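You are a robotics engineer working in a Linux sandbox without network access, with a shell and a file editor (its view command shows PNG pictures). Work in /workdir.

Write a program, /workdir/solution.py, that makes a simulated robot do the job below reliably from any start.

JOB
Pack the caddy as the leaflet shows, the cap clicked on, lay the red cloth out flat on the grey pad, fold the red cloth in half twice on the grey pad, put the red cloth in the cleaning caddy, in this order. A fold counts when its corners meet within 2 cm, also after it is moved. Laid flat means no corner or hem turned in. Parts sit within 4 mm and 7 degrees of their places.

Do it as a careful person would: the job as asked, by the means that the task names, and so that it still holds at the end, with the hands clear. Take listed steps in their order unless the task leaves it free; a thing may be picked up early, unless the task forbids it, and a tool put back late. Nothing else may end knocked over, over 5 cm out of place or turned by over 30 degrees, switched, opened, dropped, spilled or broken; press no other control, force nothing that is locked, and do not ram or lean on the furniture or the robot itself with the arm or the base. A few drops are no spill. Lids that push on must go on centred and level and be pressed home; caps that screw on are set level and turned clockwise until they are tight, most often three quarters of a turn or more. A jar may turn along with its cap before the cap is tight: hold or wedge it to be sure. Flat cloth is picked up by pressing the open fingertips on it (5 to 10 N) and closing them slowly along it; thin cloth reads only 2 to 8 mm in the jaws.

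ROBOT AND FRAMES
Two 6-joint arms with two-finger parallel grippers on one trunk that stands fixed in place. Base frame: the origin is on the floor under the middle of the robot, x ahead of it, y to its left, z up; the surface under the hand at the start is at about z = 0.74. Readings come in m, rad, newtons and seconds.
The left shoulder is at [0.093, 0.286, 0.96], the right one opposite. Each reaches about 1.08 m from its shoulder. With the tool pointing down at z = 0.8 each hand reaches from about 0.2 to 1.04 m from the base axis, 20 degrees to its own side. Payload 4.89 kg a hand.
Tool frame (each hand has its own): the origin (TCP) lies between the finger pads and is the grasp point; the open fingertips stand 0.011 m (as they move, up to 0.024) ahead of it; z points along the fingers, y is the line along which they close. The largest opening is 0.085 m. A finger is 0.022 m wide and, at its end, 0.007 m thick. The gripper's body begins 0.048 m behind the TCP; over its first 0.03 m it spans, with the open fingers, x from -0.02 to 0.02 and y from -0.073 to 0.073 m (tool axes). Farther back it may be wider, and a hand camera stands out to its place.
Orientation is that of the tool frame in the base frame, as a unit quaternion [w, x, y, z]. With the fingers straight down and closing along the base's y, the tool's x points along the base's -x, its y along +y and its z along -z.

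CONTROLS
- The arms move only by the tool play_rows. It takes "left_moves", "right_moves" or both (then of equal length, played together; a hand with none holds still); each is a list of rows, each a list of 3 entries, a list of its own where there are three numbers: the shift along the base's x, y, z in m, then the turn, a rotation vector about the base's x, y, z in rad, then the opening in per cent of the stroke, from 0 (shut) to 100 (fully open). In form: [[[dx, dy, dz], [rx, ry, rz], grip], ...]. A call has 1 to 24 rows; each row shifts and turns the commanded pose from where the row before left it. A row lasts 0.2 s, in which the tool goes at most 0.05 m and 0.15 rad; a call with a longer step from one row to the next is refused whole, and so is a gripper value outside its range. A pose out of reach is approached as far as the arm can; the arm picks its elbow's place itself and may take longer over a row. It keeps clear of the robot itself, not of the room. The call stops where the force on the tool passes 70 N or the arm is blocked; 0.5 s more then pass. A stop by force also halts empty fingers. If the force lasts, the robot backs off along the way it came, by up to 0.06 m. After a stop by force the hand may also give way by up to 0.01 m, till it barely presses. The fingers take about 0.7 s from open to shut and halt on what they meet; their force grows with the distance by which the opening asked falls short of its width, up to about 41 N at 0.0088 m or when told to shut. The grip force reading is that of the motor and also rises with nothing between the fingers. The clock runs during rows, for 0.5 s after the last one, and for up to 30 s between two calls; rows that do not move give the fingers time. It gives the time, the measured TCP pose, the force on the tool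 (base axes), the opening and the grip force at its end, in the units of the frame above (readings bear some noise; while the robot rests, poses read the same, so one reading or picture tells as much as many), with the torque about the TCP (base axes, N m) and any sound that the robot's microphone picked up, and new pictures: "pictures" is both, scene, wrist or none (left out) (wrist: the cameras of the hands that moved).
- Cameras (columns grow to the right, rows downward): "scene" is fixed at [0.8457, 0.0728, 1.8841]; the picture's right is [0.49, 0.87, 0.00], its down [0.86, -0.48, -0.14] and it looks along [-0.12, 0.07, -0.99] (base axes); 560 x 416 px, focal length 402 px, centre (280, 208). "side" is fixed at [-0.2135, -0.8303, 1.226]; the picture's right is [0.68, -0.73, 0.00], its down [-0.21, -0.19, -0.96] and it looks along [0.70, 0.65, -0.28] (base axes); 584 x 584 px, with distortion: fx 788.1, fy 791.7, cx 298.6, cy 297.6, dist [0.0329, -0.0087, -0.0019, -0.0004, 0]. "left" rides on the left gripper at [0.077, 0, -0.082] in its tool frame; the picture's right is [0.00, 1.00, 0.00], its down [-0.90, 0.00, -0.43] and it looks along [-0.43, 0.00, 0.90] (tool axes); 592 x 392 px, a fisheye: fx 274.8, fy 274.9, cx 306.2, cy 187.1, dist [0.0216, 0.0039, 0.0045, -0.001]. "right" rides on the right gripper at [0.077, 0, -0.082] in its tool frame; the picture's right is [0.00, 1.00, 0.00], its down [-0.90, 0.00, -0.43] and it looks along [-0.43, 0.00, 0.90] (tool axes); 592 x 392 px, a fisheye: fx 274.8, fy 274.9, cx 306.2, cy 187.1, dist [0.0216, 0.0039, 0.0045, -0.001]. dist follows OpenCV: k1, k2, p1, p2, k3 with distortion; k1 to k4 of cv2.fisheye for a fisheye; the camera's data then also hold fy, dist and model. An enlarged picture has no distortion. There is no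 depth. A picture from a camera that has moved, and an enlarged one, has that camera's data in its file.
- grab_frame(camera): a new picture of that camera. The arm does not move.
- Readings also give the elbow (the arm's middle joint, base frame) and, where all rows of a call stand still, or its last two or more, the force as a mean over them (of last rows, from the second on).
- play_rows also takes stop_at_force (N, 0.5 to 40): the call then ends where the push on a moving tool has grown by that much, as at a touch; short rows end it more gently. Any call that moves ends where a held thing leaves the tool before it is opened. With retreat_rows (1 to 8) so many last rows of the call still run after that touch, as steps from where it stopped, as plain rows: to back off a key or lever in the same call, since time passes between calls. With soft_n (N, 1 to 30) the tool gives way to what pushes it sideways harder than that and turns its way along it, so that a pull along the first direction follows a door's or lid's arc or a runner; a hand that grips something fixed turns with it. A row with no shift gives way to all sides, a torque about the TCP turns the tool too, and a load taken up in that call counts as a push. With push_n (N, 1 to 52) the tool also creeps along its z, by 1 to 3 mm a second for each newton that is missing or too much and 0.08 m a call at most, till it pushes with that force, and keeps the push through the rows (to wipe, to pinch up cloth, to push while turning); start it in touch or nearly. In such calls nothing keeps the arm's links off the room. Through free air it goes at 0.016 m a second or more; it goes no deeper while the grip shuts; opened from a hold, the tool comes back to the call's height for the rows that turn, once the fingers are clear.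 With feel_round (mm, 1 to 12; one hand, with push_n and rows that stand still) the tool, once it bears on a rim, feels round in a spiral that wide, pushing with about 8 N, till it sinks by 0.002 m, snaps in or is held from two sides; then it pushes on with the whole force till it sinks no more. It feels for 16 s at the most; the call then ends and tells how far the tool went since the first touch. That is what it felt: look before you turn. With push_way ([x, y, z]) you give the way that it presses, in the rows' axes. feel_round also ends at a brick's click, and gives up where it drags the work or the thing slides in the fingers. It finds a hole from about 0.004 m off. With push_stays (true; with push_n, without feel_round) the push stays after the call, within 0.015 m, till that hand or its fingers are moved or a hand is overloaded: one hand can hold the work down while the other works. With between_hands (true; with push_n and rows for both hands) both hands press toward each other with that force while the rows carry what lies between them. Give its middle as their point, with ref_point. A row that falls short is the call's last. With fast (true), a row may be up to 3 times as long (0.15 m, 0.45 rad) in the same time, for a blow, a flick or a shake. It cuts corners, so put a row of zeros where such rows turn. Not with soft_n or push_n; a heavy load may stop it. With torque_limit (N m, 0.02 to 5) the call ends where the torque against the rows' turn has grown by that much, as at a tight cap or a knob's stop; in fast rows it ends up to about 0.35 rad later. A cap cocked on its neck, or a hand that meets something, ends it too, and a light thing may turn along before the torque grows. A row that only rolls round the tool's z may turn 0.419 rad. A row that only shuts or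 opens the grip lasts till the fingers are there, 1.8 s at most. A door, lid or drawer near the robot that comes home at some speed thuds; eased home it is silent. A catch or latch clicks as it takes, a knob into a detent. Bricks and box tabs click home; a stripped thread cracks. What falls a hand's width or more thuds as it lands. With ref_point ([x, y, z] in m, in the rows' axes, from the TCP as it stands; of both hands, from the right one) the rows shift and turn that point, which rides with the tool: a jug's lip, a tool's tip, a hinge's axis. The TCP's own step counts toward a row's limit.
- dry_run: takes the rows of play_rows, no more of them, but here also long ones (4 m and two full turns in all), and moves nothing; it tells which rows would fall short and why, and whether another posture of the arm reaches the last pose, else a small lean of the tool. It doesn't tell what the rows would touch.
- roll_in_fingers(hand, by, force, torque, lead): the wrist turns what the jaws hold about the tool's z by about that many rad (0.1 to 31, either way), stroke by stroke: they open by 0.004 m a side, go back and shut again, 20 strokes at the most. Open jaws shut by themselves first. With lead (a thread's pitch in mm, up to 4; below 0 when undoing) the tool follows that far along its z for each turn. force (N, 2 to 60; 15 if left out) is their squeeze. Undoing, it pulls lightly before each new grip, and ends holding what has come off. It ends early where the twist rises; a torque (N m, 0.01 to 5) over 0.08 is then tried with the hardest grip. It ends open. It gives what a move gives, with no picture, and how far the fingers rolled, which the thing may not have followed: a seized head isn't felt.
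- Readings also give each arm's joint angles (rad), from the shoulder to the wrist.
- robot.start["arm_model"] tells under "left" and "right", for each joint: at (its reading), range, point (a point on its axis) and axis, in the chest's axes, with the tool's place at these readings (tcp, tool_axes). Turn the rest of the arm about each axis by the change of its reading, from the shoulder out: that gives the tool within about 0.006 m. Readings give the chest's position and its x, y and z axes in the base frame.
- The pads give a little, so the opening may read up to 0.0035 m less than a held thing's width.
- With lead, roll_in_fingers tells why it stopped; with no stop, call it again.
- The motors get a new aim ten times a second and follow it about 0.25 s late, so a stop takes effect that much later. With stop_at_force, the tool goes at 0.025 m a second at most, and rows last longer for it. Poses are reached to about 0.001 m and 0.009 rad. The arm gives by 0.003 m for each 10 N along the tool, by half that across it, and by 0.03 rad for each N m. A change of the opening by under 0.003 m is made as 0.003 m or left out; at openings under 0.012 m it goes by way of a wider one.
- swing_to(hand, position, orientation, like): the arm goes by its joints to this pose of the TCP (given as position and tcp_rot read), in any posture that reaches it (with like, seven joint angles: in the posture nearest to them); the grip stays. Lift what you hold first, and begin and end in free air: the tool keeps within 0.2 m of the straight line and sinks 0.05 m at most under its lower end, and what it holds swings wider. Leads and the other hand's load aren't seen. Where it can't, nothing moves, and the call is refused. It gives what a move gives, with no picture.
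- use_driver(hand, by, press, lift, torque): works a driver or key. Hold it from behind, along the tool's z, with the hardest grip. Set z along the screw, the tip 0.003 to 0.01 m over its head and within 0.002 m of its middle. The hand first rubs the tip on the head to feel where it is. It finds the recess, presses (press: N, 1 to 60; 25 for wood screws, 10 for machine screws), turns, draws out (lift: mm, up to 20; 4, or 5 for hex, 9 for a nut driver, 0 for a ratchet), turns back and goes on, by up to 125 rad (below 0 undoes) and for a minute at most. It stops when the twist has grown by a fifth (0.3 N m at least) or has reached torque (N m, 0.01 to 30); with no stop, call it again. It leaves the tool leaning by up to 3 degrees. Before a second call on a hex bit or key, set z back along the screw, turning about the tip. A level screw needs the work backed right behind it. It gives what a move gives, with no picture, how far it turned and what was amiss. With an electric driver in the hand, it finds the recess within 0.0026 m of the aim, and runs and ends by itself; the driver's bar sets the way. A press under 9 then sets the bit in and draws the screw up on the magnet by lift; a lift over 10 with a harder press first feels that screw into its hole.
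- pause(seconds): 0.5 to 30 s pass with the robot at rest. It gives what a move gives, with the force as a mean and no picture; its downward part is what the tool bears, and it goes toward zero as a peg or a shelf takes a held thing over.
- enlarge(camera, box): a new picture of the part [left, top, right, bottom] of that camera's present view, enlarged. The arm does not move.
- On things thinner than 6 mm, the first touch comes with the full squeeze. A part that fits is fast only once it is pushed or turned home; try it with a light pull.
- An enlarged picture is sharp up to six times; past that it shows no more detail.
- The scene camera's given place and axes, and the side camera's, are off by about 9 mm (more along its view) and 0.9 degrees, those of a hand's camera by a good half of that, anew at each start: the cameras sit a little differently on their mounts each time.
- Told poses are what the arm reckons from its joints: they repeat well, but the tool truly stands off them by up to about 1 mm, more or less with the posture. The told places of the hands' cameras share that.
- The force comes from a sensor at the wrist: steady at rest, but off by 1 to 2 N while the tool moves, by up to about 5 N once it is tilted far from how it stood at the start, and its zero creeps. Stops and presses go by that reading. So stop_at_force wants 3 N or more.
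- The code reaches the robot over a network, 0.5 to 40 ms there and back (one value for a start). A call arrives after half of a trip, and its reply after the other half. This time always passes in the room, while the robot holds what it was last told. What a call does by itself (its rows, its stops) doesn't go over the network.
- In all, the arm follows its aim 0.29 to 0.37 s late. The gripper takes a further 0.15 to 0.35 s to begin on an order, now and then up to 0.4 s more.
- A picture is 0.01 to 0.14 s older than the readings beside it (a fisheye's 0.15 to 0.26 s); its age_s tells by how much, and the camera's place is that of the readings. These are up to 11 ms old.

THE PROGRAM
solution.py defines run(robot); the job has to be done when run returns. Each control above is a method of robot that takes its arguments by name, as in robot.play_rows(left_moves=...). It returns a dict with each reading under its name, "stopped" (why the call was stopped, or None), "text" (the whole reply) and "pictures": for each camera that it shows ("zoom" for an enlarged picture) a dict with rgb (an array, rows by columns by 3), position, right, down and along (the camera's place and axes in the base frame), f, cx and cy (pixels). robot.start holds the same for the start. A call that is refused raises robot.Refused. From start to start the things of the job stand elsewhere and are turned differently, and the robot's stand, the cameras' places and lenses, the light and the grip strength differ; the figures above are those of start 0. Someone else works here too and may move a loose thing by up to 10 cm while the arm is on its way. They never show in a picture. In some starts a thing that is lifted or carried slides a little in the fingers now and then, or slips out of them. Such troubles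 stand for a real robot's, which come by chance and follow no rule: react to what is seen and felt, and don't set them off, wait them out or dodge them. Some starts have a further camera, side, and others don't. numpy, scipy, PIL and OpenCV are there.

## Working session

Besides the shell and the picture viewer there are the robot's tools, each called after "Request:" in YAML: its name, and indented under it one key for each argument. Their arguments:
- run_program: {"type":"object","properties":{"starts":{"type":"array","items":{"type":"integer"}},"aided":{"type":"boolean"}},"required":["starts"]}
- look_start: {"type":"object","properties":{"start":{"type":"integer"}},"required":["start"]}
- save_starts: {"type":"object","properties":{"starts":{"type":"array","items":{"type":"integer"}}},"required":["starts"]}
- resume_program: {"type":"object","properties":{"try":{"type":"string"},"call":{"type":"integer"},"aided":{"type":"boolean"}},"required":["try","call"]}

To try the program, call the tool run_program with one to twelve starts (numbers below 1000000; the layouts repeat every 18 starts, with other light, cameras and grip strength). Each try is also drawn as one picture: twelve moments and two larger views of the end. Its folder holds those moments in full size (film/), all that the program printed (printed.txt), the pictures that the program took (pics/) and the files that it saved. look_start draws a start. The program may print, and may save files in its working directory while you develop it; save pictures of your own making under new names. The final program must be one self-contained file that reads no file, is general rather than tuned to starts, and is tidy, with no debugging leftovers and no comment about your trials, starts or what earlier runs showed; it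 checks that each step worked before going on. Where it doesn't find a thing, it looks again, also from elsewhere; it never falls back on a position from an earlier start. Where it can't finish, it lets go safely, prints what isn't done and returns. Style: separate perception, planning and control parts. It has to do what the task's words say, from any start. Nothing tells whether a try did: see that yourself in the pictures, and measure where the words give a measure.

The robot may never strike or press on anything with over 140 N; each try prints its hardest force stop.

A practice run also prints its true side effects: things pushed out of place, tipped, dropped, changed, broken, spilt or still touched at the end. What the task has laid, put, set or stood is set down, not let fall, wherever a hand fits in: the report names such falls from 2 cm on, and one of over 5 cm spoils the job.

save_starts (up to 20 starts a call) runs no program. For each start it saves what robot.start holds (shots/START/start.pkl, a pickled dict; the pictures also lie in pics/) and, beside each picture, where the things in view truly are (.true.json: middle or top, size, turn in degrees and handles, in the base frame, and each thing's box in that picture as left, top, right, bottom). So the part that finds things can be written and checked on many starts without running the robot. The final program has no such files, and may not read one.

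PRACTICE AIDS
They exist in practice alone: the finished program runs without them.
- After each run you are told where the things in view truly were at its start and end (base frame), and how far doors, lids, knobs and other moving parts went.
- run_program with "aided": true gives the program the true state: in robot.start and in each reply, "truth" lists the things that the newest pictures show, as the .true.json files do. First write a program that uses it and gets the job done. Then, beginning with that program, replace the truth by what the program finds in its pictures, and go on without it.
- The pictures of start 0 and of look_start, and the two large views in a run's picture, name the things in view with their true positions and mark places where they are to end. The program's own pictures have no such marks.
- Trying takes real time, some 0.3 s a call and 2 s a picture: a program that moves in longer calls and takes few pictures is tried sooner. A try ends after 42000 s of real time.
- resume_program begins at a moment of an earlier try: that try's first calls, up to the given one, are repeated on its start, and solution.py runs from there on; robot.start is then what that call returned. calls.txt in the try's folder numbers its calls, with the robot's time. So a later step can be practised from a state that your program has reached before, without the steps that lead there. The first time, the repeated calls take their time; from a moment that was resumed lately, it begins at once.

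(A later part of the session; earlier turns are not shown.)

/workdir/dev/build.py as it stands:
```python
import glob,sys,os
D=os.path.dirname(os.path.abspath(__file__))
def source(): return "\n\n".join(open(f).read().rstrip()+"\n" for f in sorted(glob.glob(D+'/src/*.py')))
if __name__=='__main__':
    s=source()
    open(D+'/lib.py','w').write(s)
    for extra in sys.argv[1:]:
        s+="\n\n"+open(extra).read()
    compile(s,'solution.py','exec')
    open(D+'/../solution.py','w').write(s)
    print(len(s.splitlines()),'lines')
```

```bash
cd /workdir/dev; ls; ls ../runs | tail -8; wc -l src/*.py; cat b_y1.py; cat mk.py
```

```text
b1.py
b2.py
b3.py
b_a.py
b_p.py
b_q.py
b_s.py
b_x1.py
b_y1.py
build.py
c1.py
dbg.py
e1.py
e2.py
e3.py
e4.py
e5.py
e6.py
e7.py
e8.py
ed.py
f1.py
f2.py
fake.py
fake2.py
fake_stow.py
fakebody.py
grid.py
lib.py
mk.py
mont.py
see.sh
show.sh
src
t
t_bot.py
t_brush.py
t_cal.py
t_cloth.py
t_col.py
t_data.py
t_end.py
t_flat.py
t_folds.py
t_heap.py
t_heaps.py
t_held.py
t_hem.py
t_inhand.py
t_inhand2.py
t_lay.py
t_meas.py
t_parts.py
t_plan.py
t_prop.py
t_rake.py
t_sheet.py
tools.py
v_.py
var.py
x_cloth.py
041_start9
042_start9
043_start36
043_start37
043_start38
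043_start39
044_start9
045_start9
    26 src/00_head.py
   114 src/10_geom.py
   189 src/20_camera.py
   137 src/25_edges.py
   181 src/30_fixtures.py
   257 src/35_parts.py
   207 src/40_cloth.py
   125 src/50_kin.py
   125 src/55_room.py
   173 src/57_grasps.py
   457 src/60_holds.py
   145 src/70_ctl.py
   298 src/72_survey.py
   217 src/75_pack.py
   320 src/80_fold.py
    67 src/90_job.py
  3038 total
def body(rig, room, survey):
    f = Folder(rig, room, survey)
    survey.touch_brink(); quad = Quad(f.inspect()); log('brink', room.brink, room.pad.p)
    keeper = HANDS[int(room.pad.p[1] < -0.02)]
    spine, way = f.fold_once(quad, keeper)
    try: quad = f.fold_again(keeper, spine, way)
    except Trouble as e: log('TROUBLE', e); quad = Quad(f.sheet)
    f.stow(quad, -SIDES[keeper])
"""mk.py run cp body.py : build a resumable test"""
import sys,pickle,subprocess
d=open(f'/workdir/runs/{sys.argv[1]}/cp_{sys.argv[2]}.pkl','rb').read()
body=open(sys.argv[3]).read()
open('/tmp/body.py','w').write('CP=%r\n'%d+'''
def run(robot):
    open('cp.pkl','wb').write(CP)
    try:
        room, rig, survey = resumed(robot, 'cp.pkl'); LIMIT[0] = 1e9
        body(rig, room, survey)
    except Exception:
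        log(traceback.format_exc())
'''+body)
subprocess.run(['python3','build.py','dbg.py','/tmp/body.py'])
```

```bash
cd /workdir/dev; cat src/80_fold.py
```

```text
# ======================================================================================
# Control: spreading, folding and stowing the cloth
# ======================================================================================

PINCH_FORCE = 7.0
# Least openings of the shut jaws with one layer of cloth pinched up between them, and with two.
ONE_LAYER, TWO_LAYERS = 0.0017, 0.0031


class Pincher:
    """Takes hold of cloth, carries it and lets it go."""

    def __init__(self, rig, room, survey):
        self.rig, self.room, self.survey = rig, room, survey
        self.planner = self.sheet = None

    def inspect(self):
        """Looks at the cloth and at what stands round it, with the hands out of the way."""
        self.sheet = self.survey.cloth()
        self.planner = ClothPlanner(self.rig.arms, self.room)
        inspected(self, self.sheet)  #D
        return self.sheet

    def holding(self, hand):
        return self.rig.asked[hand] == 0.0 and 0.0012 < self.rig.gap(hand) < 0.03

    def follow(self, steps, gaps=None, **options):
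        """Takes the hands through a list of holds; returns the last."""
        path = self.planner.path(steps, 0.0 if gaps is None else gaps)
        self.rig.move(path, None if gaps is None else dict.fromkeys(path, gaps), **options)
        return steps[-1]

    def carry(self, steps, **options):
        """The same with the cloth in the fingers."""
        holds = self.follow(steps, **options)
        if not all(map(self.holding, holds)):
            raise Trouble("the cloth has slipped from the fingers")
        return holds

    def press(self, hand, force):
        """Lowers the hand from just over the cloth till it pushes on it."""
        rig = self.rig
        idle = rig.force(hand)[2]
        for _ in range(3):
            rig.grip({hand: rig.asked[hand]}, rows=6, push_n=force, push_way=[0, 0, -1])
            if rig.force(hand)[2] - idle > 0.65 * force:
                break
        log("  press", hand, balance(rig, hand))  #D

    def pinch(self, holds, least=ONE_LAYER):
        """Presses the open fingertips on the cloth, shuts them along it and lifts it a little."""
        rig, empty, lifted = self.rig, list(holds), {}
        for hand in sorted(holds, key=lambda h: -holds[h].p[0]):
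            rig.travel(hand, holds[hand].opened().pose(PINCH_GAP).raised(PINCH_HOVER), PINCH_GAP)
        for gap in PINCH_GAP + np.array([0.0, 0.006, 0.012]):
            for hand in empty:
                pose = holds[hand].opened().pose(gap)
                if gap > PINCH_GAP:
                    rig.move({hand: pose.raised(PINCH_HOVER)}, {hand: gap}, step=0.01)
                rig.move({hand: pose.raised(0.006)}, step=0.01, stop_at_force=5.0)
                self.press(hand, PINCH_FORCE)
            self.gather({hand: holds[hand] for hand in empty}, gap)
            lifted.update({h: holds[h].at(Hold.of(rig.pose(h)).p + 0.018 * UP) for h in empty})
            try:
                rig.move({h: lifted[h].pose() for h in empty}, step=0.005)
            except Stopped:
                rig.rest()
            pinched(rig, holds)  #D
            empty = [hand for hand in holds if rig.gap(hand) < least]
            if not empty:
                return lifted
        raise Trouble("the fingers did not catch the cloth")

    def gather(self, holds, gap):
        """Shuts the pressed fingers slowly, rubbing a little; they rise as they grow longer."""
        rig, parts = self.rig, np.minimum(np.arange(1, 14) / 10, 1.0)
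        gaps = np.where(gap * (1 - parts) > 0.012, gap * (1 - parts), 0.0)
        rise = finger_reach(0.0) - finger_reach(gap) - 0.0008
        rig.play({h: [rig.pose(h).shifted(t * (hold.draw * hold.line + rise * UP)
                                          + 0.0006 * (i % 2) * heading(hold.yaw)) for i, t in enumerate(parts)]
                  for h, hold in holds.items()}, dict.fromkeys(holds, gaps))

    def unpinch(self, holds, widest=PINCH_GAP):
        """Opens the fingers on the cloth as they were shut, which smooths the pinch out, and lifts them."""
        for gap in np.arange(widest, 0.013, -0.008):
            opened = {h: hold.toward(hold.opened(), gap / PINCH_GAP) for h, hold in holds.items()}
            if self.planner.allows(opened, gap):
                break
        self.follow([holds] + course(holds, opened, 7), np.maximum(gap * np.minimum(np.arange(2, 10) / 7, 1.0), 0.012))
        self.withdraw(opened)

    def withdraw(self, holds):
        """Lifts the empty hands; the robot may take the end of their push for a loss, and stop."""
        gap = max(self.rig.asked[hand] for hand in holds)
        try:
            self.follow([shifted(holds, PINCH_HOVER * UP)], [gap])
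        except Stopped:
            self.follow([shifted(holds, PINCH_HOVER * UP)], [gap])

    def free_hands(self):
        """Frees the hands after trouble; cloth that hangs from one of them is laid on the pad."""
        rig, pad = self.rig, self.room.pad
        holder = next((hand for hand in HANDS if self.holding(hand)
                       and rig.pose(hand).p[2] > pad.p[2] + 0.07), None)
        for hand in HANDS:
            if hand != holder and not rig.parked(hand):
                rig.grip({hand: max(rig.gap(hand), 0.03)})
                rig.move({hand: rig.arms[hand].drawn_in(rig.pose(hand).raised(0.05))})
                rig.park(hand)
        if holder:
            try:
                self.follow(self.planner.trailing({holder: Hold.of(rig.pose(holder))}))
            finally:
                self.unpinch({holder: Hold.of(rig.pose(holder))})


class Spreader(Pincher):
    """Lays the cloth flat on the pad."""

    def __init__(self, rig, room, survey):
        super().__init__(rig, room, survey)
        self.opener, self.lifts_left = Opener(), 50

    def lay_flat(self):
        """Lifts the cloth and lays it down again till it lies flat on the pad; returns its Quad."""
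        pad = self.room.pad
        while self.lifts_left:
            self.lifts_left -= 1
            sheet = self.inspect()
            quad = Quad(sheet) if sheet.share > 0.9 else None
            try:
                if not quad or quad.flaw(0):
                    if not any(map(self.open_out, self.opener.grabs(sheet, quad))):
                        raise Trouble("the hands cannot reach the cloth")
                elif np.abs(pad.inverse().apply(quad.corners)[:, :2]).max() > Pad.SIDE / 2 - 0.002:
                    self.slide(quad, int(np.argmax(np.array(quad.outs) @ (pad.p - quad.middle))))
                else:
                    return quad
            except Trouble as trouble:
                log("TROUBLE", trouble)  #D
                print("Trying again, as %s." % trouble)
                self.free_hands()
        raise Trouble("the cloth does not lie flat")

    def open_out(self, grab):
        """Lifts the cloth by a grab and lays it down again; tells whether the hands could reach it."""
        alone = len(grab.places) == 1
        carry = self.planner.hauling(grab) if alone else self.planner.spreading(grab)
        if carry is None:
            return False
        planned(self, carry)  #D
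        holds = self.pinch(carry.start)
        if alone:
            holds = self.carry(self.planner.trailing(holds))
            self.opener.note(holds, [])
            self.unpinch(holds)
        else:
            span = self.stretch(carry, holds)
            self.opener.note(carry.end, [hand for hand in HANDS if self.rig.gap(hand) > TWO_LAYERS + 0.0004])
            self.lay_out(grab, carry, span)
        return True

    def stretch(self, carry, holds):
        """Takes the pinched cloth aloft and draws it taut; returns how far apart the hands then are."""
        rig = self.rig
        span = min(np.linalg.norm(holds["left"].p - holds["right"].p) - 0.002, 0.26)
        holds = self.carry(course(holds, carry.aloft(spanned(carry.end, span)), 20, 0.5))
        if not 0.22 < span < 0.25:
            rig.rest()
            apart = course(holds, spanned(holds, 0.42), int((0.42 - span) / 0.005))
            self.carry([holds] + list(itertools.takewhile(self.planner.allows, apart)), stop_at_force=3.0)
            span = np.linalg.norm(Hold.of(rig.pose("left")).p - Hold.of(rig.pose("right")).p) - 0.003
        hung(rig, span)  #D
        return span

    def lay_out(self, grab, carry, span):
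        """Trails the hanging cloth over the pad and lets it go: a bundle well inside, a sheet past the edge."""
        end = shifted(spanned(carry.end, span), max(span / 2 - 0.15, 0.0) * self.room.pad.R[:, 1])
        hang = 0.252 + min(grab.unseen / 3, 0.06)
        high, touching, trailing = carry.aloft(end), carry.aloft(end, hang), carry.hanging(end, 0.2, hang - 0.035)
        low = self.carry(course(high, touching, 4) + course(touching, trailing, 7)
                         + course(trailing, shifted(end, 0.012 * UP), 13))
        middle = self.survey.cloth_middle()
        behind = 0.0 if middle is None else (middle_of(low) - middle) @ carry.way
        log("  extent %.3f" % behind, grab.drape)  #D
        if grab.drape and behind > 0.105:
            self.unpinch(self.carry(course(low, self.planner.beyond_brink(end, 0.035), 7)))
            self.slide(Quad(self.inspect()), 0)
        elif behind < 0.05:
            back = shifted(end, -0.08 * carry.way)
            self.unpinch(self.carry(course(low, shifted(back, 0.03 * UP), 6) + [back]))
        else:
            self.unpinch(self.carry(course(low, end, 2)))

    def slide(self, quad, edge):
        """Draws the cloth by this edge to the pad's middle, under the shut fingertips."""
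        rig, steps = self.rig, self.planner.sliding(quad, edge)
        for hand, pose in self.planner.poses(shifted(steps[0], PINCH_HOVER * UP)).items():
            rig.travel(hand, pose, 0.0)
        self.follow(course(shifted(steps[0], PINCH_HOVER * UP), shifted(steps[0], 0.005 * UP), 3))
        for hand in HANDS:
            self.press(hand, 4.0)
        depth = {h: (Hold.of(rig.pose(h)).p[2] - steps[0][h].p[2]) * UP for h in HANDS}
        steps = [{h: hold.shifted(depth[h]) for h, hold in holds.items()} for holds in steps]
        self.withdraw(self.follow(steps + steps[-1:]))


class Folder(Spreader):
    """Folds the flat cloth and stows it, and looks at it after each step."""

    def fold_once(self, quad, keeper):
        """Folds the flat cloth in half; returns the keeper's hold on an end of the spine, and the way to it."""
        carry, free = self.planner.folding(quad, keeper), other_hand(keeper)
        if carry is None:
            raise Trouble("the hands cannot reach the cloth's middle line")
        planned(self, carry)  #D
        self.opener = Opener(favoured=-carry.way)
        holds = self.carry(self.planner.doubling(carry, self.pinch(carry.start)))
        shot(self.rig, "down", middle_of(holds) - 0.05 * carry.way)  #D
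        self.slip_off({free: holds[free]}, {free: 0.045 * carry.way - 0.003 * UP})
        return holds[keeper], carry.way

    def slip_off(self, holds, runs):
        """Opens the fingers a little and draws them off the cloth's edge."""
        self.follow([holds] * 3, [0.022] * 3)
        self.withdraw(self.follow(course(holds, {h: holds[h].shifted(runs[h]) for h in holds}, 6), [0.022] * 6))

    def clamp(self, hand, hold):
        """Shuts the level fingers on all layers of a hem that juts out over the table's edge."""
        rig, shut = self.rig, hold.pose()
        wide = shut.raised(-0.006)
        rig.travel(hand, wide.shifted(-0.06 * shut.R[:, 2]), CLAMP_GAP)
        rig.move({hand: wide}, step=0.012, stop_at_force=6.0)
        tipshot(rig, [hand], "open", 0.0, 0.12)  #D
        rig.play({hand: [wide.toward(shut, t) for t in np.arange(1, 9) / 8]},
                 {hand: np.linspace(CLAMP_GAP, 0.014, 8)})
        rig.grip({hand: 0.0})
        pinched(rig, [hand]); tipshot(rig, [hand], "shut", 0.0, 0.12)  #D
        return hold

    def fold_again(self, keeper, spine, way):
        """Takes the jutting corners, and turns that end of the doubled cloth over onto the other."""
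        rig, free, side = self.rig, other_hand(keeper), SIDES[keeper]
        outward = side * np.cross(UP, way)
        waiting = self.planner.clamping(spine.p, way, side).shifted(-0.06 * way)
        rig.travel(free, waiting.pose(), CLAMP_GAP)
        middle = at_height(spine.p - 0.13 * outward - 0.06 * way, self.room.pad.p[2] + 0.002)
        self.sheet = self.survey.cloth_round(middle, 0.4)
        inspected(self, self.sheet); log("FOLD 1", corner_spread(rig)); checkpoint(rig, "fold1")  #D
        quad = Quad(self.sheet)
        log("  flaw", quad.flaw(1))  #D
        near, far = (max(quad.corners, key=(sign * outward - way).dot) for sign in (1, -1))
        outward = unit(near - far)
        way = side * np.cross(outward, UP)
        lay = self.sheet.end(far, -outward, way)
        holds = {keeper: spine, free: self.clamp(free, self.planner.clamping(near - 0.015 * outward, way, side))}
        shot(rig, "clamp", holds[free].p, 0.2)  #D
        steps = self.planner.turning_over(holds, keeper, (near + far) / 2, way)
        self.carry(steps[:14])
        shot(rig, "mid", middle + 0.05 * UP, 0.35)  #D
        sheet = self.survey.cloth_round(at_height(far + 0.07 * (way + outward), middle[2]), 0.26)
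        inspected(self, sheet)  #D
        crept = sheet.end(far, -outward, way) @ lay.inverse()
        log("  crept", lay.p, crept.apply(lay.p), np.degrees(bearing(crept.R[:, 0])))  #D
        holds = self.carry(self.planner.steered(steps[14:], {
            h: crept.apply(hold.p) - hold.p + P["bias"][h == free] * way + P["short"][h == free] * outward for h, hold in steps[-1].items()}))
        shot(rig, "over", middle_of(holds), 0.25)  #D
        self.slip_off({keeper: holds[keeper]}, {keeper: 0.03 * way + 0.012 * UP})
        shot(rig, "off", middle_of(holds), 0.25)  #D
        self.slip_off({free: holds[free]}, {free: -0.028 * way + 0.012 * UP})
        return self.check_fold(2)

    def check_fold(self, folds):
        quad = Quad(self.inspect())
        log("FOLD", folds, quad.flaw(folds), corner_spread(self.rig)); checkpoint(self.rig, "fold%d" % folds)  #D
        if quad.flaw(folds):
            raise Trouble("the fold is not neat: " + quad.flaw(folds))
        return quad

    def shove(self, quad):
        """Pushes the folded cloth from behind till its hems jut out over the table's edge."""
        rig, (hand, steps) = self.rig, self.planner.shoving(quad)
        pose = steps[0][hand].pose(SHOVE_GAP)
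        rig.travel(hand, pose.raised(PINCH_HOVER), SHOVE_GAP)
        rig.move({hand: pose.raised(0.004)}, step=0.012, stop_at_force=5.0)
        self.press(hand, 3.0)
        depth = (rig.pose(hand).p[2] - pose.p[2] + 0.0005) * UP
        steps = [shifted(holds, depth) for holds in steps]
        self.follow(steps + steps[-1:], [SHOVE_GAP] * (len(steps) + 1))
        shot(rig, "shoved", middle_of(steps[-1]) - 0.06 * self.room.pad.R[:, 0], 0.25)  #D
        self.withdraw(self.follow([shifted(steps[-1], 0.008 * self.room.pad.R[:, 0] + 0.002 * UP)], [SHOVE_GAP]))

    def stow(self, quad, open_side):
        """Lays the folded cloth in the caddy's tray; its corners lie to the left (1) or right (-1)."""
        rig, room = self.rig, self.room
        self.shove(quad)
        quad, aside = Quad(self.inspect()), open_side * (CLOTH_SIDE / 4 - P["inset"])
        way = quad.outs[0]
        hold = self.clamp("right", self.planner.clamping(quad.middle + aside * np.cross(UP, way), way, -1))
        shot(rig, "clamp", hold.p, 0.25)  #D
        steps = self.planner.ferrying(self.planner.stowing(hold, aside))
        self.carry(steps[:14]); shot(rig, "up", rig.pose("right").p - 0.08 * UP)  #D
        holds = self.carry(steps[14:])
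        shot(self.rig, "ferry", self.rig.pose("right").p - 0.08 * UP)  #D
        self.survey.track_caddy(Box(Pose(holds["right"].p - 0.08 * UP), (0.2, 0.2, 0.18), is_round=True))
        self.planner, self.opener = ClothPlanner(self.rig.arms, room), Opener()
        carry = self.planner.stowing(hold, aside)
        holds = self.carry(self.planner.bedding(carry, holds))
        shot(self.rig, "down", self.room.caddy.apply(Caddy.TRAY_MIDDLE))  #D
        self.slip_off(holds, {"right": 0.018 * carry.way + 0.02 * UP})
        self.check_stowed()
        shot(self.rig, "stowed", self.room.caddy.apply(Caddy.TRAY_MIDDLE))  #D
        log("STOWED", corner_spread(self.rig)); checkpoint(self.rig, "stowed")  #D

    def check_stowed(self):
        sheet = self.inspect()
        if np.abs(self.room.caddy.inverse().apply(sheet.outline) - Caddy.TRAY_MIDDLE)[:, :2].max() > 0.118:
            raise Trouble("the cloth does not lie inside the tray")
        if not 0.2 < sheet.share < 0.3 or Quad(sheet).blunt.max() > 0.024:
            raise Trouble("the cloth has come out of its folds")
```

Request:
resume_program:
  try: "031_start9"
  call: 258
  aided: true

```text
start 9: the program ran to its end; ended at 602 s after 76 calls; force stops 0; side effects: none; picture: runs/046_start9/film.png
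truly, at the start (base frame, m): mister bottle middle [0.864, 0.343, 0.803], turned -60.0 degrees; felt eraser middle [0.842, 0.197, 0.782], turned 113.0 degrees; dusting brush middle [0.662, 0.276, 0.748], turned -7.0 degrees; mister cap middle [1.002, 0.327, 0.756], turned -127.0 degrees; red cloth middle [0.768, 0.305, 0.764], its own corners [[0.742, 0.409, 0.749], [0.796, 0.337, 0.746], [0.712, 0.2, 0.741], [0.725, 0.36, 0.756]], 24% lying open; grey pad top [0.78, -0.035, 0.744], turned -90.0 degrees; cleaning caddy top [0.739, -0.345, 0.746], turned -90.0 degrees; cleaning caddy middle [0.77, -0.345, 0.761], turned -90.0 degrees
truly, at the end (base frame, m): mister bottle middle [0.872, -0.279, 0.811], turned 175.0 degrees; felt eraser middle [0.87, -0.348, 0.79], turned 90.0 degrees; dusting brush middle [0.872, -0.418, 0.816], turned 90.0 degrees; mister cap middle [0.872, -0.279, 0.864], turned -122.0 degrees; red cloth middle [0.638, 0.041, 0.748], its own corners [[0.584, 0.114, 0.727], [0.578, 0.116, 0.751], [0.577, 0.103, 0.746], [0.574, 0.113, 0.739]], 24% lying open; grey pad top [0.78, -0.035, 0.744], turned -90.0 degrees; cleaning caddy top [0.734, -0.347, 0.746], turned -90.0 degrees
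```

```bash
cd /workdir/dev; cat src/60_holds.py
```

```text
# ======================================================================================
# Planning: pinches of the cloth, and the ways along which it is carried
# ======================================================================================

SIDES = {"left": 1.0, "right": -1.0}
PINCH_GAP, PINCH_HOVER = 0.042, 0.04
CLAMP_GAP, SHOVE_GAP = 0.05, 0.07
# The doubled cloth: how far its hems lie behind the fingers, its skew, and how far a corner juts out.
FLAP, SKEW, OVERHANG = 0.132, 0.31, 0.028
P = dict(apex=(0.098, 0.117), bias=(0.003, 0.004), short=(0.004, 0.002), land=0.01, pitch=0.7, jut=0.024, inset=0.052)  #D


class Hold:
    """Where a hand's shut fingertips are, the hand's yaw, and its tilt as a rotation vector.

    draw is how far the hand goes along its closing line while the jaws shut on the cloth.
    """

    def __init__(self, point, yaw, tilt=(0.0, 0.0, 0.0), draw=0.0):
        self.p, self.yaw, self.tilt, self.draw = np.array(point, float), yaw, np.array(tilt, float), draw

    @classmethod
    def of(cls, pose):
        axis = np.cross(-UP, pose.R[:, 2])
        tilt = unit(axis) * math.atan2(np.linalg.norm(axis), -pose.R[2, 2])
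        hold = cls(pose.p, bearing(-(turn(-tilt) @ pose.R)[:, 0]), tilt)
        return hold.shifted(pose.p - hold.pose().p)

    @property
    def line(self):
        return heading(self.yaw + math.pi / 2)

    def at(self, point):
        return Hold(point, self.yaw, self.tilt, self.draw)

    def shifted(self, shift):
        return self.at(self.p + shift)

    def tilted(self, tilt):
        return Hold(self.p, self.yaw, self.tilt + tilt, self.draw)

    def opened(self):
        return self.shifted(-self.draw * self.line)

    def toward(self, other, part):
        return Hold(self.p + part * (other.p - self.p), self.yaw + part * (other.yaw - self.yaw),
                    self.tilt + part * (other.tilt - self.tilt), other.draw)

    def pose(self, gap=0.0):
        """The tool's pose, with the lowest edge of its fingertips at the hold's height."""
        R = turn(self.tilt) @ tool_axes(self.yaw)
        dip = 0.009 * abs(R[2, 0]) + (gap / 2 + 0.003) * abs(R[2, 1])
        return Pose(self.p - finger_reach(gap) * R[:, 2] + dip * UP, R)


def shifted(holds, shift):
    return {hand: hold.shifted(shift) for hand, hold in holds.items()}


def middle_of(holds):
    return np.mean([hold.p for hold in holds.values()], axis=0)


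def inward(holds):
    """For each hand the level direction toward the other; none for a hand that works alone."""
    return {hand: unit(at_height(middle_of(holds) - hold.p, 0.0)) for hand, hold in holds.items()}


def spanned(holds, span):
    """Two holds, this far apart about their middle."""
    return {h: holds[h].at(middle_of(holds) - span / 2 * way) for h, way in inward(holds).items()}


def course(start, end, count, rise=1.0):
    """Holds from start to end, two hands as if joined by a rod; a rise over 1 changes height late."""
    first, last = middle_of(start), middle_of(end)

    def hold(hand, t):
        a, b = (start[hand].p - first)[:2], (end[hand].p - last)[:2]
        arm = (1 - t) * np.linalg.norm(a) + t * np.linalg.norm(b)
        point = first + t * (last - first) + arm * heading(bearing(a) + t * wrap(bearing(b) - bearing(a)))
        return start[hand].toward(end[hand], t).at(at_height(point, start[hand].toward(end[hand], t ** rise).p[2]))

    return [{hand: hold(hand, t) for hand in start} for t in np.arange(1, count + 1) / count]


class Pinch:
    """Where the open fingers are set, the heading along which they close, and what that costs.

    sides tells which way the hand may face: to the left (1) or right (-1) of that heading.
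    """

    def __init__(self, point, line, cost=0.0, sides=(1, -1)):
        self.p, self.line, self.cost, self.sides = point, line, cost, sides


class Grab:
    """One or two places by which to lift the cloth, each with the pinches that would do there.

    The cloth lies toward body from them; unseen is how much of the held hem may lie beyond them unseen.
    A pinch leaves a pleat, which falls open if it is let go over the table's edge: that is to drape.
    """

    def __init__(self, places, body=None, unseen=0.0, drape=False):
        self.places, self.body, self.unseen, self.drape = places, body, unseen, drape


def hem_grab(sheet, hem):
    """Holds near the ends of a hem, best with the fingers closing across it."""
    places = []
    for along, end in ((0.03, 1.0), (hem.length - 0.03, -1.0)):
        point, out = hem.at(along)
        places.append([Pinch(point - inset * out, bearing(out) + end * skew, cost)
                       for inset, skew, cost in ((0.029, 0.0, 0.0), (0.029, math.pi / 4, 3.0),
                                                 (0.032, -math.pi / 4, 4.0), (0.016, math.pi / 2, 5.0))])
    return Grab(places, np.cross(UP, unit(places[1][0].p - places[0][0].p)),
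                max(CLOTH_SIDE - hem.length, 0.0), hem.length > 0.22 and sheet.share > 0.38)


def tip_grab(sheet, tips):
    """Holds just inside tips of the outline, with both fingers on the cloth; None if there is no room."""
    middle, places = sheet.outline.mean(0), []
    for tip in tips:
        inside = unit(np.mean([p for p in sheet.outline if np.linalg.norm(p - tip) < 0.06], axis=0) - tip)
        pinches = [Pinch(tip + inset * inside, bearing(inside) + skew, 40 * inset)
                   for inset in (0.03, 0.04, 0.055) for skew in np.array([0, 2, 1, -1]) * math.pi / 4]
        places.append([pinch for pinch in pinches if sheet.depth(
            pinch.p + np.outer([0.025, 0.0, -0.025], heading(pinch.line))).min() > 0.002][:5])
    body = np.cross(UP, unit(tips[-1] - tips[0]))
    return Grab(places, body * math.copysign(1.0, body @ (middle - tips[0]))) if all(places) else None


class Opener:
    """Chooses by what to lift the cloth so that it opens, from how it lies and what the last lifts gave.

    Hems that face the favoured way come first; a corner that is known to lie on top comes before all.
    """

    def __init__(self, favoured=np.zeros(3), corner=None):
        self.favoured, self.corner = favoured, corner
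        self.shunned, self.best, self.stalls = None, 0.0, 0

    def promise(self, hem, quad):
        """Of cloth that is all but flat, and so has a quad, the hems at its bluntest corners promise most."""
        if quad:
            return np.square(quad.blunt) @ (cdist(quad.corners, hem.line).min(1) < 0.09)
        return hem.merit + 0.07 * hem.at(hem.length / 2)[1] @ self.favoured

    def grabs(self, sheet, quad):
        """By a hem, else by the cloth's two ends, else by one corner; in another order once it stalls."""
        self.stalls = self.stalls + 1 if sheet.share < self.best + 0.03 else 0
        self.best = max(self.best - 0.03, sheet.share)
        hems = sorted(sheet.hems(), key=lambda hem: -self.promise(hem, quad))
        long = [hem for hem in hems if hem.merit > 0.08 and hem.length > 0.16]
        short = [hem for hem in hems if hem not in long and hem.merit > 0.055 and hem.length > 0.12]
        tips = sheet.tips(self.shunned)
        grabs = [tip_grab(sheet, [tip]) for tip in tips
                 if self.corner is not None and np.linalg.norm(tip - self.corner) < 0.05]
        grabs += [hem_grab(sheet, hem) for hem in long + short]
        grabs += [tip_grab(sheet, sheet.ends())] if sheet.share < 0.7 else []
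        grabs = list(filter(None, grabs + [tip_grab(sheet, [tip]) for tip in tips[:2]]))
        patience = 5 if long and long[0].length > 0.26 and not quad else 2
        first = max(self.stalls - patience, 0) % max(len(grabs), 1)
        return grabs[first:] + grabs[:first]

    def note(self, holds, doubled):
        """Takes in where the hands have laid the cloth down, and which of them held it doubled."""
        self.corner, self.favoured = None, np.zeros(3)
        if len(holds) == 1:
            self.shunned, self.best, self.stalls = middle_of(holds), 0.0, 0
        elif len(doubled) == 1:
            self.favoured = inward(holds)[doubled[0]]


class Carry:
    """A plan for the cloth: the holds at which it is pinched and let go, and the way it is laid."""

    def __init__(self, cost, start, end, way):
        self.cost, self.start, self.end, self.way = cost, start, end, way

    def hanging(self, holds, back, height):
        """Upright holds this far short of the given ones, and this much higher."""
        return {h: hold.shifted(height * UP - back * self.way).tilted(-hold.tilt) for h, hold in holds.items()}

    def aloft(self, holds, height=0.335):
        """The holds from which the whole hanging cloth is laid."""
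        return self.hanging(holds, 0.31, height)

    def level(self):
        """The holds at the start, tilted only as they are at the end."""
        return {h: Hold(hold.p, hold.yaw, self.end[h].tilt @ turn(UP * (self.end[h].yaw - hold.yaw)), hold.draw)
                for h, hold in self.start.items()}

    def leaning(self, holds, angle):
        """The holds with the wrists ahead of the fingertips by this angle."""
        return {h: hold.tilted(angle * np.cross(UP, self.way)) for h, hold in holds.items()}


class ClothPlanner:
    """Finds postures in which the hands hold the cloth, clear of the room and of each other."""

    def __init__(self, arms, room):
        self.arms, self.room = arms, room
        self.boxes = Boxes(room.boxes(cloth=False) + [room.slab(-0.015)])

    def options(self, hand, hold, level):
        """(cost, hold, balls) for each lean that the hand can take; level keeps both fingertips down."""
        arm, options = self.arms[hand], []
        axes = [(0.0, hold.line)] + ([] if level else [(1.5, heading(hold.yaw))])
        for (cost, axis), lean in itertools.product(axes, np.arange(-0.72, 0.73, 0.09)):
            leaning = hold.tilted(lean * axis)
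            shut, wide = leaning.pose(), leaning.opened().pose(PINCH_GAP)
            if arm.reaches(shut, 0.012) and arm.reaches(wide.raised(PINCH_HOVER), 0.008):
                free = self.boxes.gap(arm.balls(wide, PINCH_GAP))
                if free > 0.004:
                    options.append((cost + 3 * lean ** 2 + 40 * max(0.015 - free, 0.0), leaning,
                                    arm.balls(shut, 0.02)))
        return sorted(options, key=lambda option: option[0])

    @staticmethod
    def together(options):
        """The cheapest of the hands' options that leave room for each other: its cost and holds."""
        for choice in sorted(itertools.product(*options.values()), key=lambda c: sum(o[0] for o in c)):
            if len(choice) == 1 or ball_gap(choice[0][2], choice[1][2]) > 0.012:
                return sum(o[0] for o in choice), {h: o[1] for h, o in zip(options, choice)}
        return np.inf, None

    def carries(self, pinches, motion, way, cost=0.0):
        """The cheapest ways to pinch the cloth and to let it go after a motion, which is a Pose."""
        swing, choices = bearing(motion.R[:, 0]), {}
        steady = (inward({hand: options[0] for hand, options in pinches.items()}) if len(pinches) > 1
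                  else dict.fromkeys(pinches, -way @ motion.R))
        for hand in pinches:
            arm, choices[hand] = self.arms[hand], []
            for pinch, side in ((pinch, side) for pinch in pinches[hand] for side in pinch.sides):
                start = Hold(pinch.p, pinch.line + side * math.pi / 2)
                start.draw = PINCH_GAP / 2 * start.line @ steady[hand]
                start.p += start.draw * start.line
                end = Hold(motion.apply(start.p), start.yaw + swing, draw=start.draw)
                roll = arm.roll(start.pose()) - swing + wrap(arm.outward(end.p) - arm.outward(start.p))
                if abs(roll) < arm.roll_limit - 0.3:
                    first, last = (self.options(hand, hold, hold is start) for hold in (start, end))
                    if first and last:
                        choices[hand].append((pinch.cost + first[0][0] + last[0][0], pinch.cost, first, last))
        carries = []
        for choice in sorted(itertools.product(*choices.values()), key=lambda c: sum(o[0] for o in c)):
            if len(carries) > 2 and sum(o[0] for o in choice) > min(c.cost for c in carries) - cost:
                break
            a, start = self.together({h: o[2] for h, o in zip(choices, choice)})
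            b, end = self.together({h: o[3] for h, o in zip(choices, choice)}) if start else (a, None)
            if end:
                carries.append(Carry(cost + a + b + sum(o[1] for o in choice), start, end, way))
        return carries

    def feasible(self, carries, steps):
        """The cheapest carry for which the hands can follow the holds that steps(carry) gives."""
        return next((carry for carry in sorted(carries, key=lambda c: c.cost)[:12]
                     if all(map(self.allows, steps(carry)))), None)

    def allows(self, holds, gap=0.0):
        try:
            return bool(self.poses(holds, gap))
        except Trouble:
            return False

    def spreading(self, grab):
        """How to lift the cloth by a grab and lay it toward the robot, with the same face up if possible."""
        pad, points = self.room.pad, np.array([place[0].p for place in grab.places])
        goal = pad.apply([-0.13 - min(grab.unseen / 4, 0.025), 0.005 + min(grab.unseen / 2, 0.055), 0.002])
        way = -pad.R[:, 0]
        for body in (grab.body, -grab.body):
            swing = wrap(bearing(-way) - bearing(body))
            if abs(swing) < 2.0:
                R = turn(UP * swing)
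                order = 1 if (R @ (points[0] - points[1])) @ pad.R[:, 1] > 0 else -1
                carry = self.feasible(
                    self.carries(dict(zip(HANDS, grab.places[::order])), Pose(goal - R @ points.mean(0), R), way),
                    lambda c: course(c.start, c.aloft(c.end), 10, 0.5) + course(c.aloft(c.end), c.end, 6)
                    + [self.beyond_brink(c.end, 0.035)])
                if carry:
                    carry.flip = body is not grab.body  #D
                    return carry
        return None

    def beyond_brink(self, holds, distance, way=None):
        """The holds, shifted back along the way till all are this far past the table's edge."""
        pad = self.room.pad
        way = pad.R[:, 0] if way is None else way
        inside = max(self.inside(hold.p) for hold in holds.values())
        return shifted(holds, -(inside + distance) / (way @ pad.R[:, 0]) * way)

    def inside(self, point):
        """How far behind the table's near edge a point lies."""
        return self.room.pad.inverse().apply(point)[0] + self.room.brink

    def sliding(self, quad, edge):
        """The holds by which the shut fingertips draw the cloth, by this edge, to the pad's middle."""
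        out, sheet = quad.outs[edge], quad.sheet
        now = Pose(at_height(quad.midpoint(edge), self.room.pad.p[2]), turn(UP * bearing(out)))
        breadth = now.inverse().apply(sheet.outline)[:, 1]
        goal = self.room.pad @ Pose(np.zeros(3), turn(UP * edge * math.pi / 2))
        motion = goal @ Pose([CLOTH_SIDE / 2, -(breadth.min() + breadth.max()) / 2, 0.0]) @ now.inverse()
        points = []
        for side in (1, -1):
            line = now.apply([[-0.022 - run, side * (quad.lengths[edge] / 2 - 0.035 - run / 2), 0.0]
                              for run in np.arange(0.0, 0.1, 0.005)])
            points.append(line[np.argmax(sheet.depth(line) > 0.016)])
        points.sort(key=lambda point: -point[1] - 0.3 * point[0])
        for order, yaw in itertools.product((1, -1), (0.0, 0.6, -0.6, 1.5)):
            start = {h: Hold(point, SIDES[h] * yaw) for h, point in zip(HANDS, points[::order])}
            end = {h: Hold(motion.apply(hold.p), hold.yaw + bearing(motion.R[:, 0])) for h, hold in start.items()}
            steps = [start] + course(start, end, 14)
            if all(map(self.allows, steps)):
                return steps
        raise Trouble("the hands have no room to slide the cloth")

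    def hauling(self, grab):
        """How one hand lifts the cloth by a grab and trails it over the pad."""
        carries, pinches = [], grab.places[0]
        for hand, cost in (("left", 0.0), ("right", 1.0)):
            carries += self.carries({hand: pinches}, Pose(np.zeros(3)), np.zeros(3), cost)
        return self.feasible(carries, lambda c: self.trailing(c.start))

    def trailing(self, holds):
        """The holds by which one hand takes the cloth aloft and lays it across the pad."""
        pad, (hand, hold), arms = self.room.pad, next(iter(holds.items())), self.arms
        last = pad.apply([-0.06, 0.27 if hand == "left" else 0.2, 0.006])
        first = pad.apply([0.05, -0.08, 0.42])
        high, end = ({hand: Hold(point, hold.yaw + arms[hand].outward(point) - arms[hand].outward(hold.p))}
                     for point in (first, last))
        up = {hand: hold.shifted(0.2 * UP).tilted(-hold.tilt)}
        return course(holds, up, 7) + course(up, high, 12, 0.6) + course(high, high, 2) + course(high, end, 22)

    def folding(self, quad, keeper):
        """How to lift the cloth by its middle line and lay it doubled, its spine away from the robot.

        It is laid askew, so that its corners on the keeper's side jut out over the table's edge.
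        """
        pad, side, carries = self.room.pad, SIDES[keeper], []
        way = pad.R @ heading(side * SKEW)
        corner = pad.apply([-self.room.brink - OVERHANG, side * 0.12, 0.006])
        goal = corner + FLAP * way - side * CLOTH_SIDE / 2 * np.cross(UP, way)
        for edge in range(4):
            ends = np.array([quad.midpoint((edge + 1) % 4), quad.midpoint((edge - 1) % 4)])
            middle, out = ends.mean(0), np.cross(unit(ends[0] - ends[1]), UP)
            pinches = {hand: [Pinch(end - 0.017 * unit(end - middle), bearing(out),
                                    sides=(-side,) if hand == keeper else (1, -1))]
                       for hand, end in zip(HANDS, ends)}
            swing = wrap(bearing(way) - bearing(out))
            if abs(swing) < 2.0:
                R = turn(UP * swing)
                carries += self.carries(pinches, Pose(goal - R @ middle, R), way, abs(swing))
        return self.feasible(carries, lambda c: self.doubling(c, c.start)
                             + [shifted(c.leaning(c.end, 0.5), 0.05 * way)])

    def doubling(self, carry, holds):
        """The holds by which the pinched middle line rises, goes back and draws its flaps over the table's edge."""
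        up = {h: hold.shifted(0.165 * UP).tilted(-hold.tilt) for h, hold in carry.start.items()}
        back = shifted(self.beyond_brink(carry.end, 0.045, carry.way), 0.16 * UP)
        low, end = shifted(back, -0.125 * UP), carry.leaning(carry.end, 0.5)
        over = carry.leaning(shifted(low, 0.14 * carry.way - 0.012 * UP), 0.5)
        return (course(holds, up, 8) + course(up, back, 14) + course(back, low, 7)
                + course(low, over, 10) + course(over, end, 8))

    def clamping(self, point, way, side):
        """The level hold that takes a jutting hem by its faces, on the line through a point and along the way.

        Its fingertips all but meet the table's flank; its camera is on the right (side 1) or left (-1).
        """
        ahead = self.room.pad.R[:, 0]
        clear = 0.002 + 0.011 * abs(np.cross(ahead, way)[2])
        point = at_height(point - (self.inside(point) + clear) / (way @ ahead) * way, self.room.pad.p[2] - 0.003)
        return Hold(point, bearing(way) + side * math.pi / 2, math.pi / 2 * np.cross(way, UP))

    def turning_over(self, holds, keeper, middle, way):
        """The holds by which one end of the doubled cloth goes over the line through middle along way.

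        It rises slack, so as not to drag the other end, and comes down less so.
        """
        steps, across = [], np.cross(UP, way)
        for part in np.arange(1, 29) / 28:
            side = math.cos(math.pi * part) * 0.4 + (1 - 2 * part) * 0.6
            height = 1 - side ** 1.1 if side > 0 else (1 - (-side) ** 1.4) ** 0.75
            steps.append({})
            for hand, hold in holds.items():
                arm = (hold.p - middle) @ across
                landing = self.room.pad.p[2] + P["land"] - hold.p[2]
                point = hold.p + arm * (side - 1) * across + (P["apex"][hand != keeper] * height + part * landing) * UP
                yaw = hold.yaw + SIDES[keeper] * math.pi * (part if hand == keeper else -part)
                pitch = 0.0 if hand == keeper else P["pitch"] * max(2 * part - 1, 0.0)
                steps[-1][hand] = Hold(point, yaw, hold.tilt + pitch * across)
        return steps

    @staticmethod
    def steered(steps, shifts):
        """The steps, bent more and more till the hands end shifted by that much."""
        return [{hand: hold.shifted(min(1.5 * (i + 1) / len(steps), 1.0) * shifts[hand])
                 for hand, hold in holds.items()} for i, holds in enumerate(steps)]

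    def shoving(self, quad):
        """A hand, and the holds by which its open fingers shove the folded cloth a little over the table's edge."""
        pad, out = self.room.pad, quad.outs[0]
        back = at_height(quad.midpoint(0) + 0.009 * out, pad.p[2])
        depth = (quad.midpoint(0) - quad.midpoint(2)) @ out
        goal = back + (depth + 0.009 - P["jut"] - self.inside(back)) * pad.R[:, 0]
        for hand, lean in itertools.product(HANDS, (0.0, 0.15, 0.3)):
            start, end = ({hand: Hold(point, bearing(way), lean * np.cross(way, UP))}
                          for point, way in ((back + 0.012 * out, out), (goal, pad.R[:, 0])))
            if self.arms[hand].reaches(start[hand].pose(SHOVE_GAP)) and self.allows(start, SHOVE_GAP):
                return hand, [start] + course(start, end, 14)
        raise Trouble("the hands have no room to shove the folded cloth")

    def stowing(self, hold, aside):
        """The Carry that lays the folded cloth, clamped this far left of its near hem's middle, in the tray."""
        caddy = self.room.caddy
        way = -caddy.R[:, 1]
        end = caddy.apply(Caddy.TRAY_MIDDLE) + 0.052 * way + 0.8 * aside * np.cross(way, UP) + 0.006 * UP
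        swing = wrap(bearing(-way) - bearing(hold.pose().R[:, 2]))
        return Carry(0.0, {"right": hold}, {"right": Hold(end, hold.yaw + swing, 0.55 * np.cross(UP, way))}, way)

    @staticmethod
    def ferrying(carry):
        """The holds by which the folded cloth is peeled off the pad and goes over to the caddy."""
        up = {h: hold.shifted(0.145 * UP + 0.09 * hold.pose().R[:, 2]).tilted(-0.9 * hold.tilt)
              for h, hold in carry.start.items()}
        return course(carry.start, up, 14, 0.8) + course(up, carry.hanging(carry.end, 0.2, 0.14), 14)

    @staticmethod
    def bedding(carry, holds):
        """The holds by which the hanging folded cloth is drawn over the caddy's wall into the tray."""
        low = carry.hanging(carry.end, 0.165, 0.1)
        inside = carry.leaning(carry.hanging(carry.end, 0.07, 0.045), 0.55)
        return course(holds, low, 4) + course(low, inside, 8) + course(inside, carry.end, 7)

    def poses(self, holds, gap=0.0):
        """Poses for these holds, leaning as little more as reach and room demand."""
        for apart in np.arange(0.0, 0.7, 0.06):
            poses = {}
            for (hand, hold), way in zip(holds.items(), inward(holds).values()):
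                arm = self.arms[hand]
                outward = np.cross(heading(arm.outward(hold.p)), UP)
                leaning = (hold.tilted(apart * np.cross(UP, -way) + lean * outward).pose(gap)
                           for lean in np.arange(0.0, 1.2, 0.03))
                poses[hand] = next((pose for pose in leaning if arm.reaches(pose, 0.005)), None)
                if poses[hand] is None:
                    raise Trouble("the %s hand does not reach where the cloth has to go" % hand)
            balls = [self.arms[h].balls(pose, gap) for h, pose in poses.items()]
            if min(map(self.boxes.gap, balls)) < 0.002:
                break
            if len(balls) == 1 or ball_gap(*balls) > 0.008:
                return poses
        raise Trouble("the hands have no room to carry the cloth")

    def path(self, steps, gaps=0.0):
        """For each hand, the poses for a list of holds."""
        poses = [self.poses(holds, gap) for holds, gap in zip(steps, np.broadcast_to(gaps, len(steps)))]
        return {hand: [step[hand] for step in poses] for hand in poses[0]}
```

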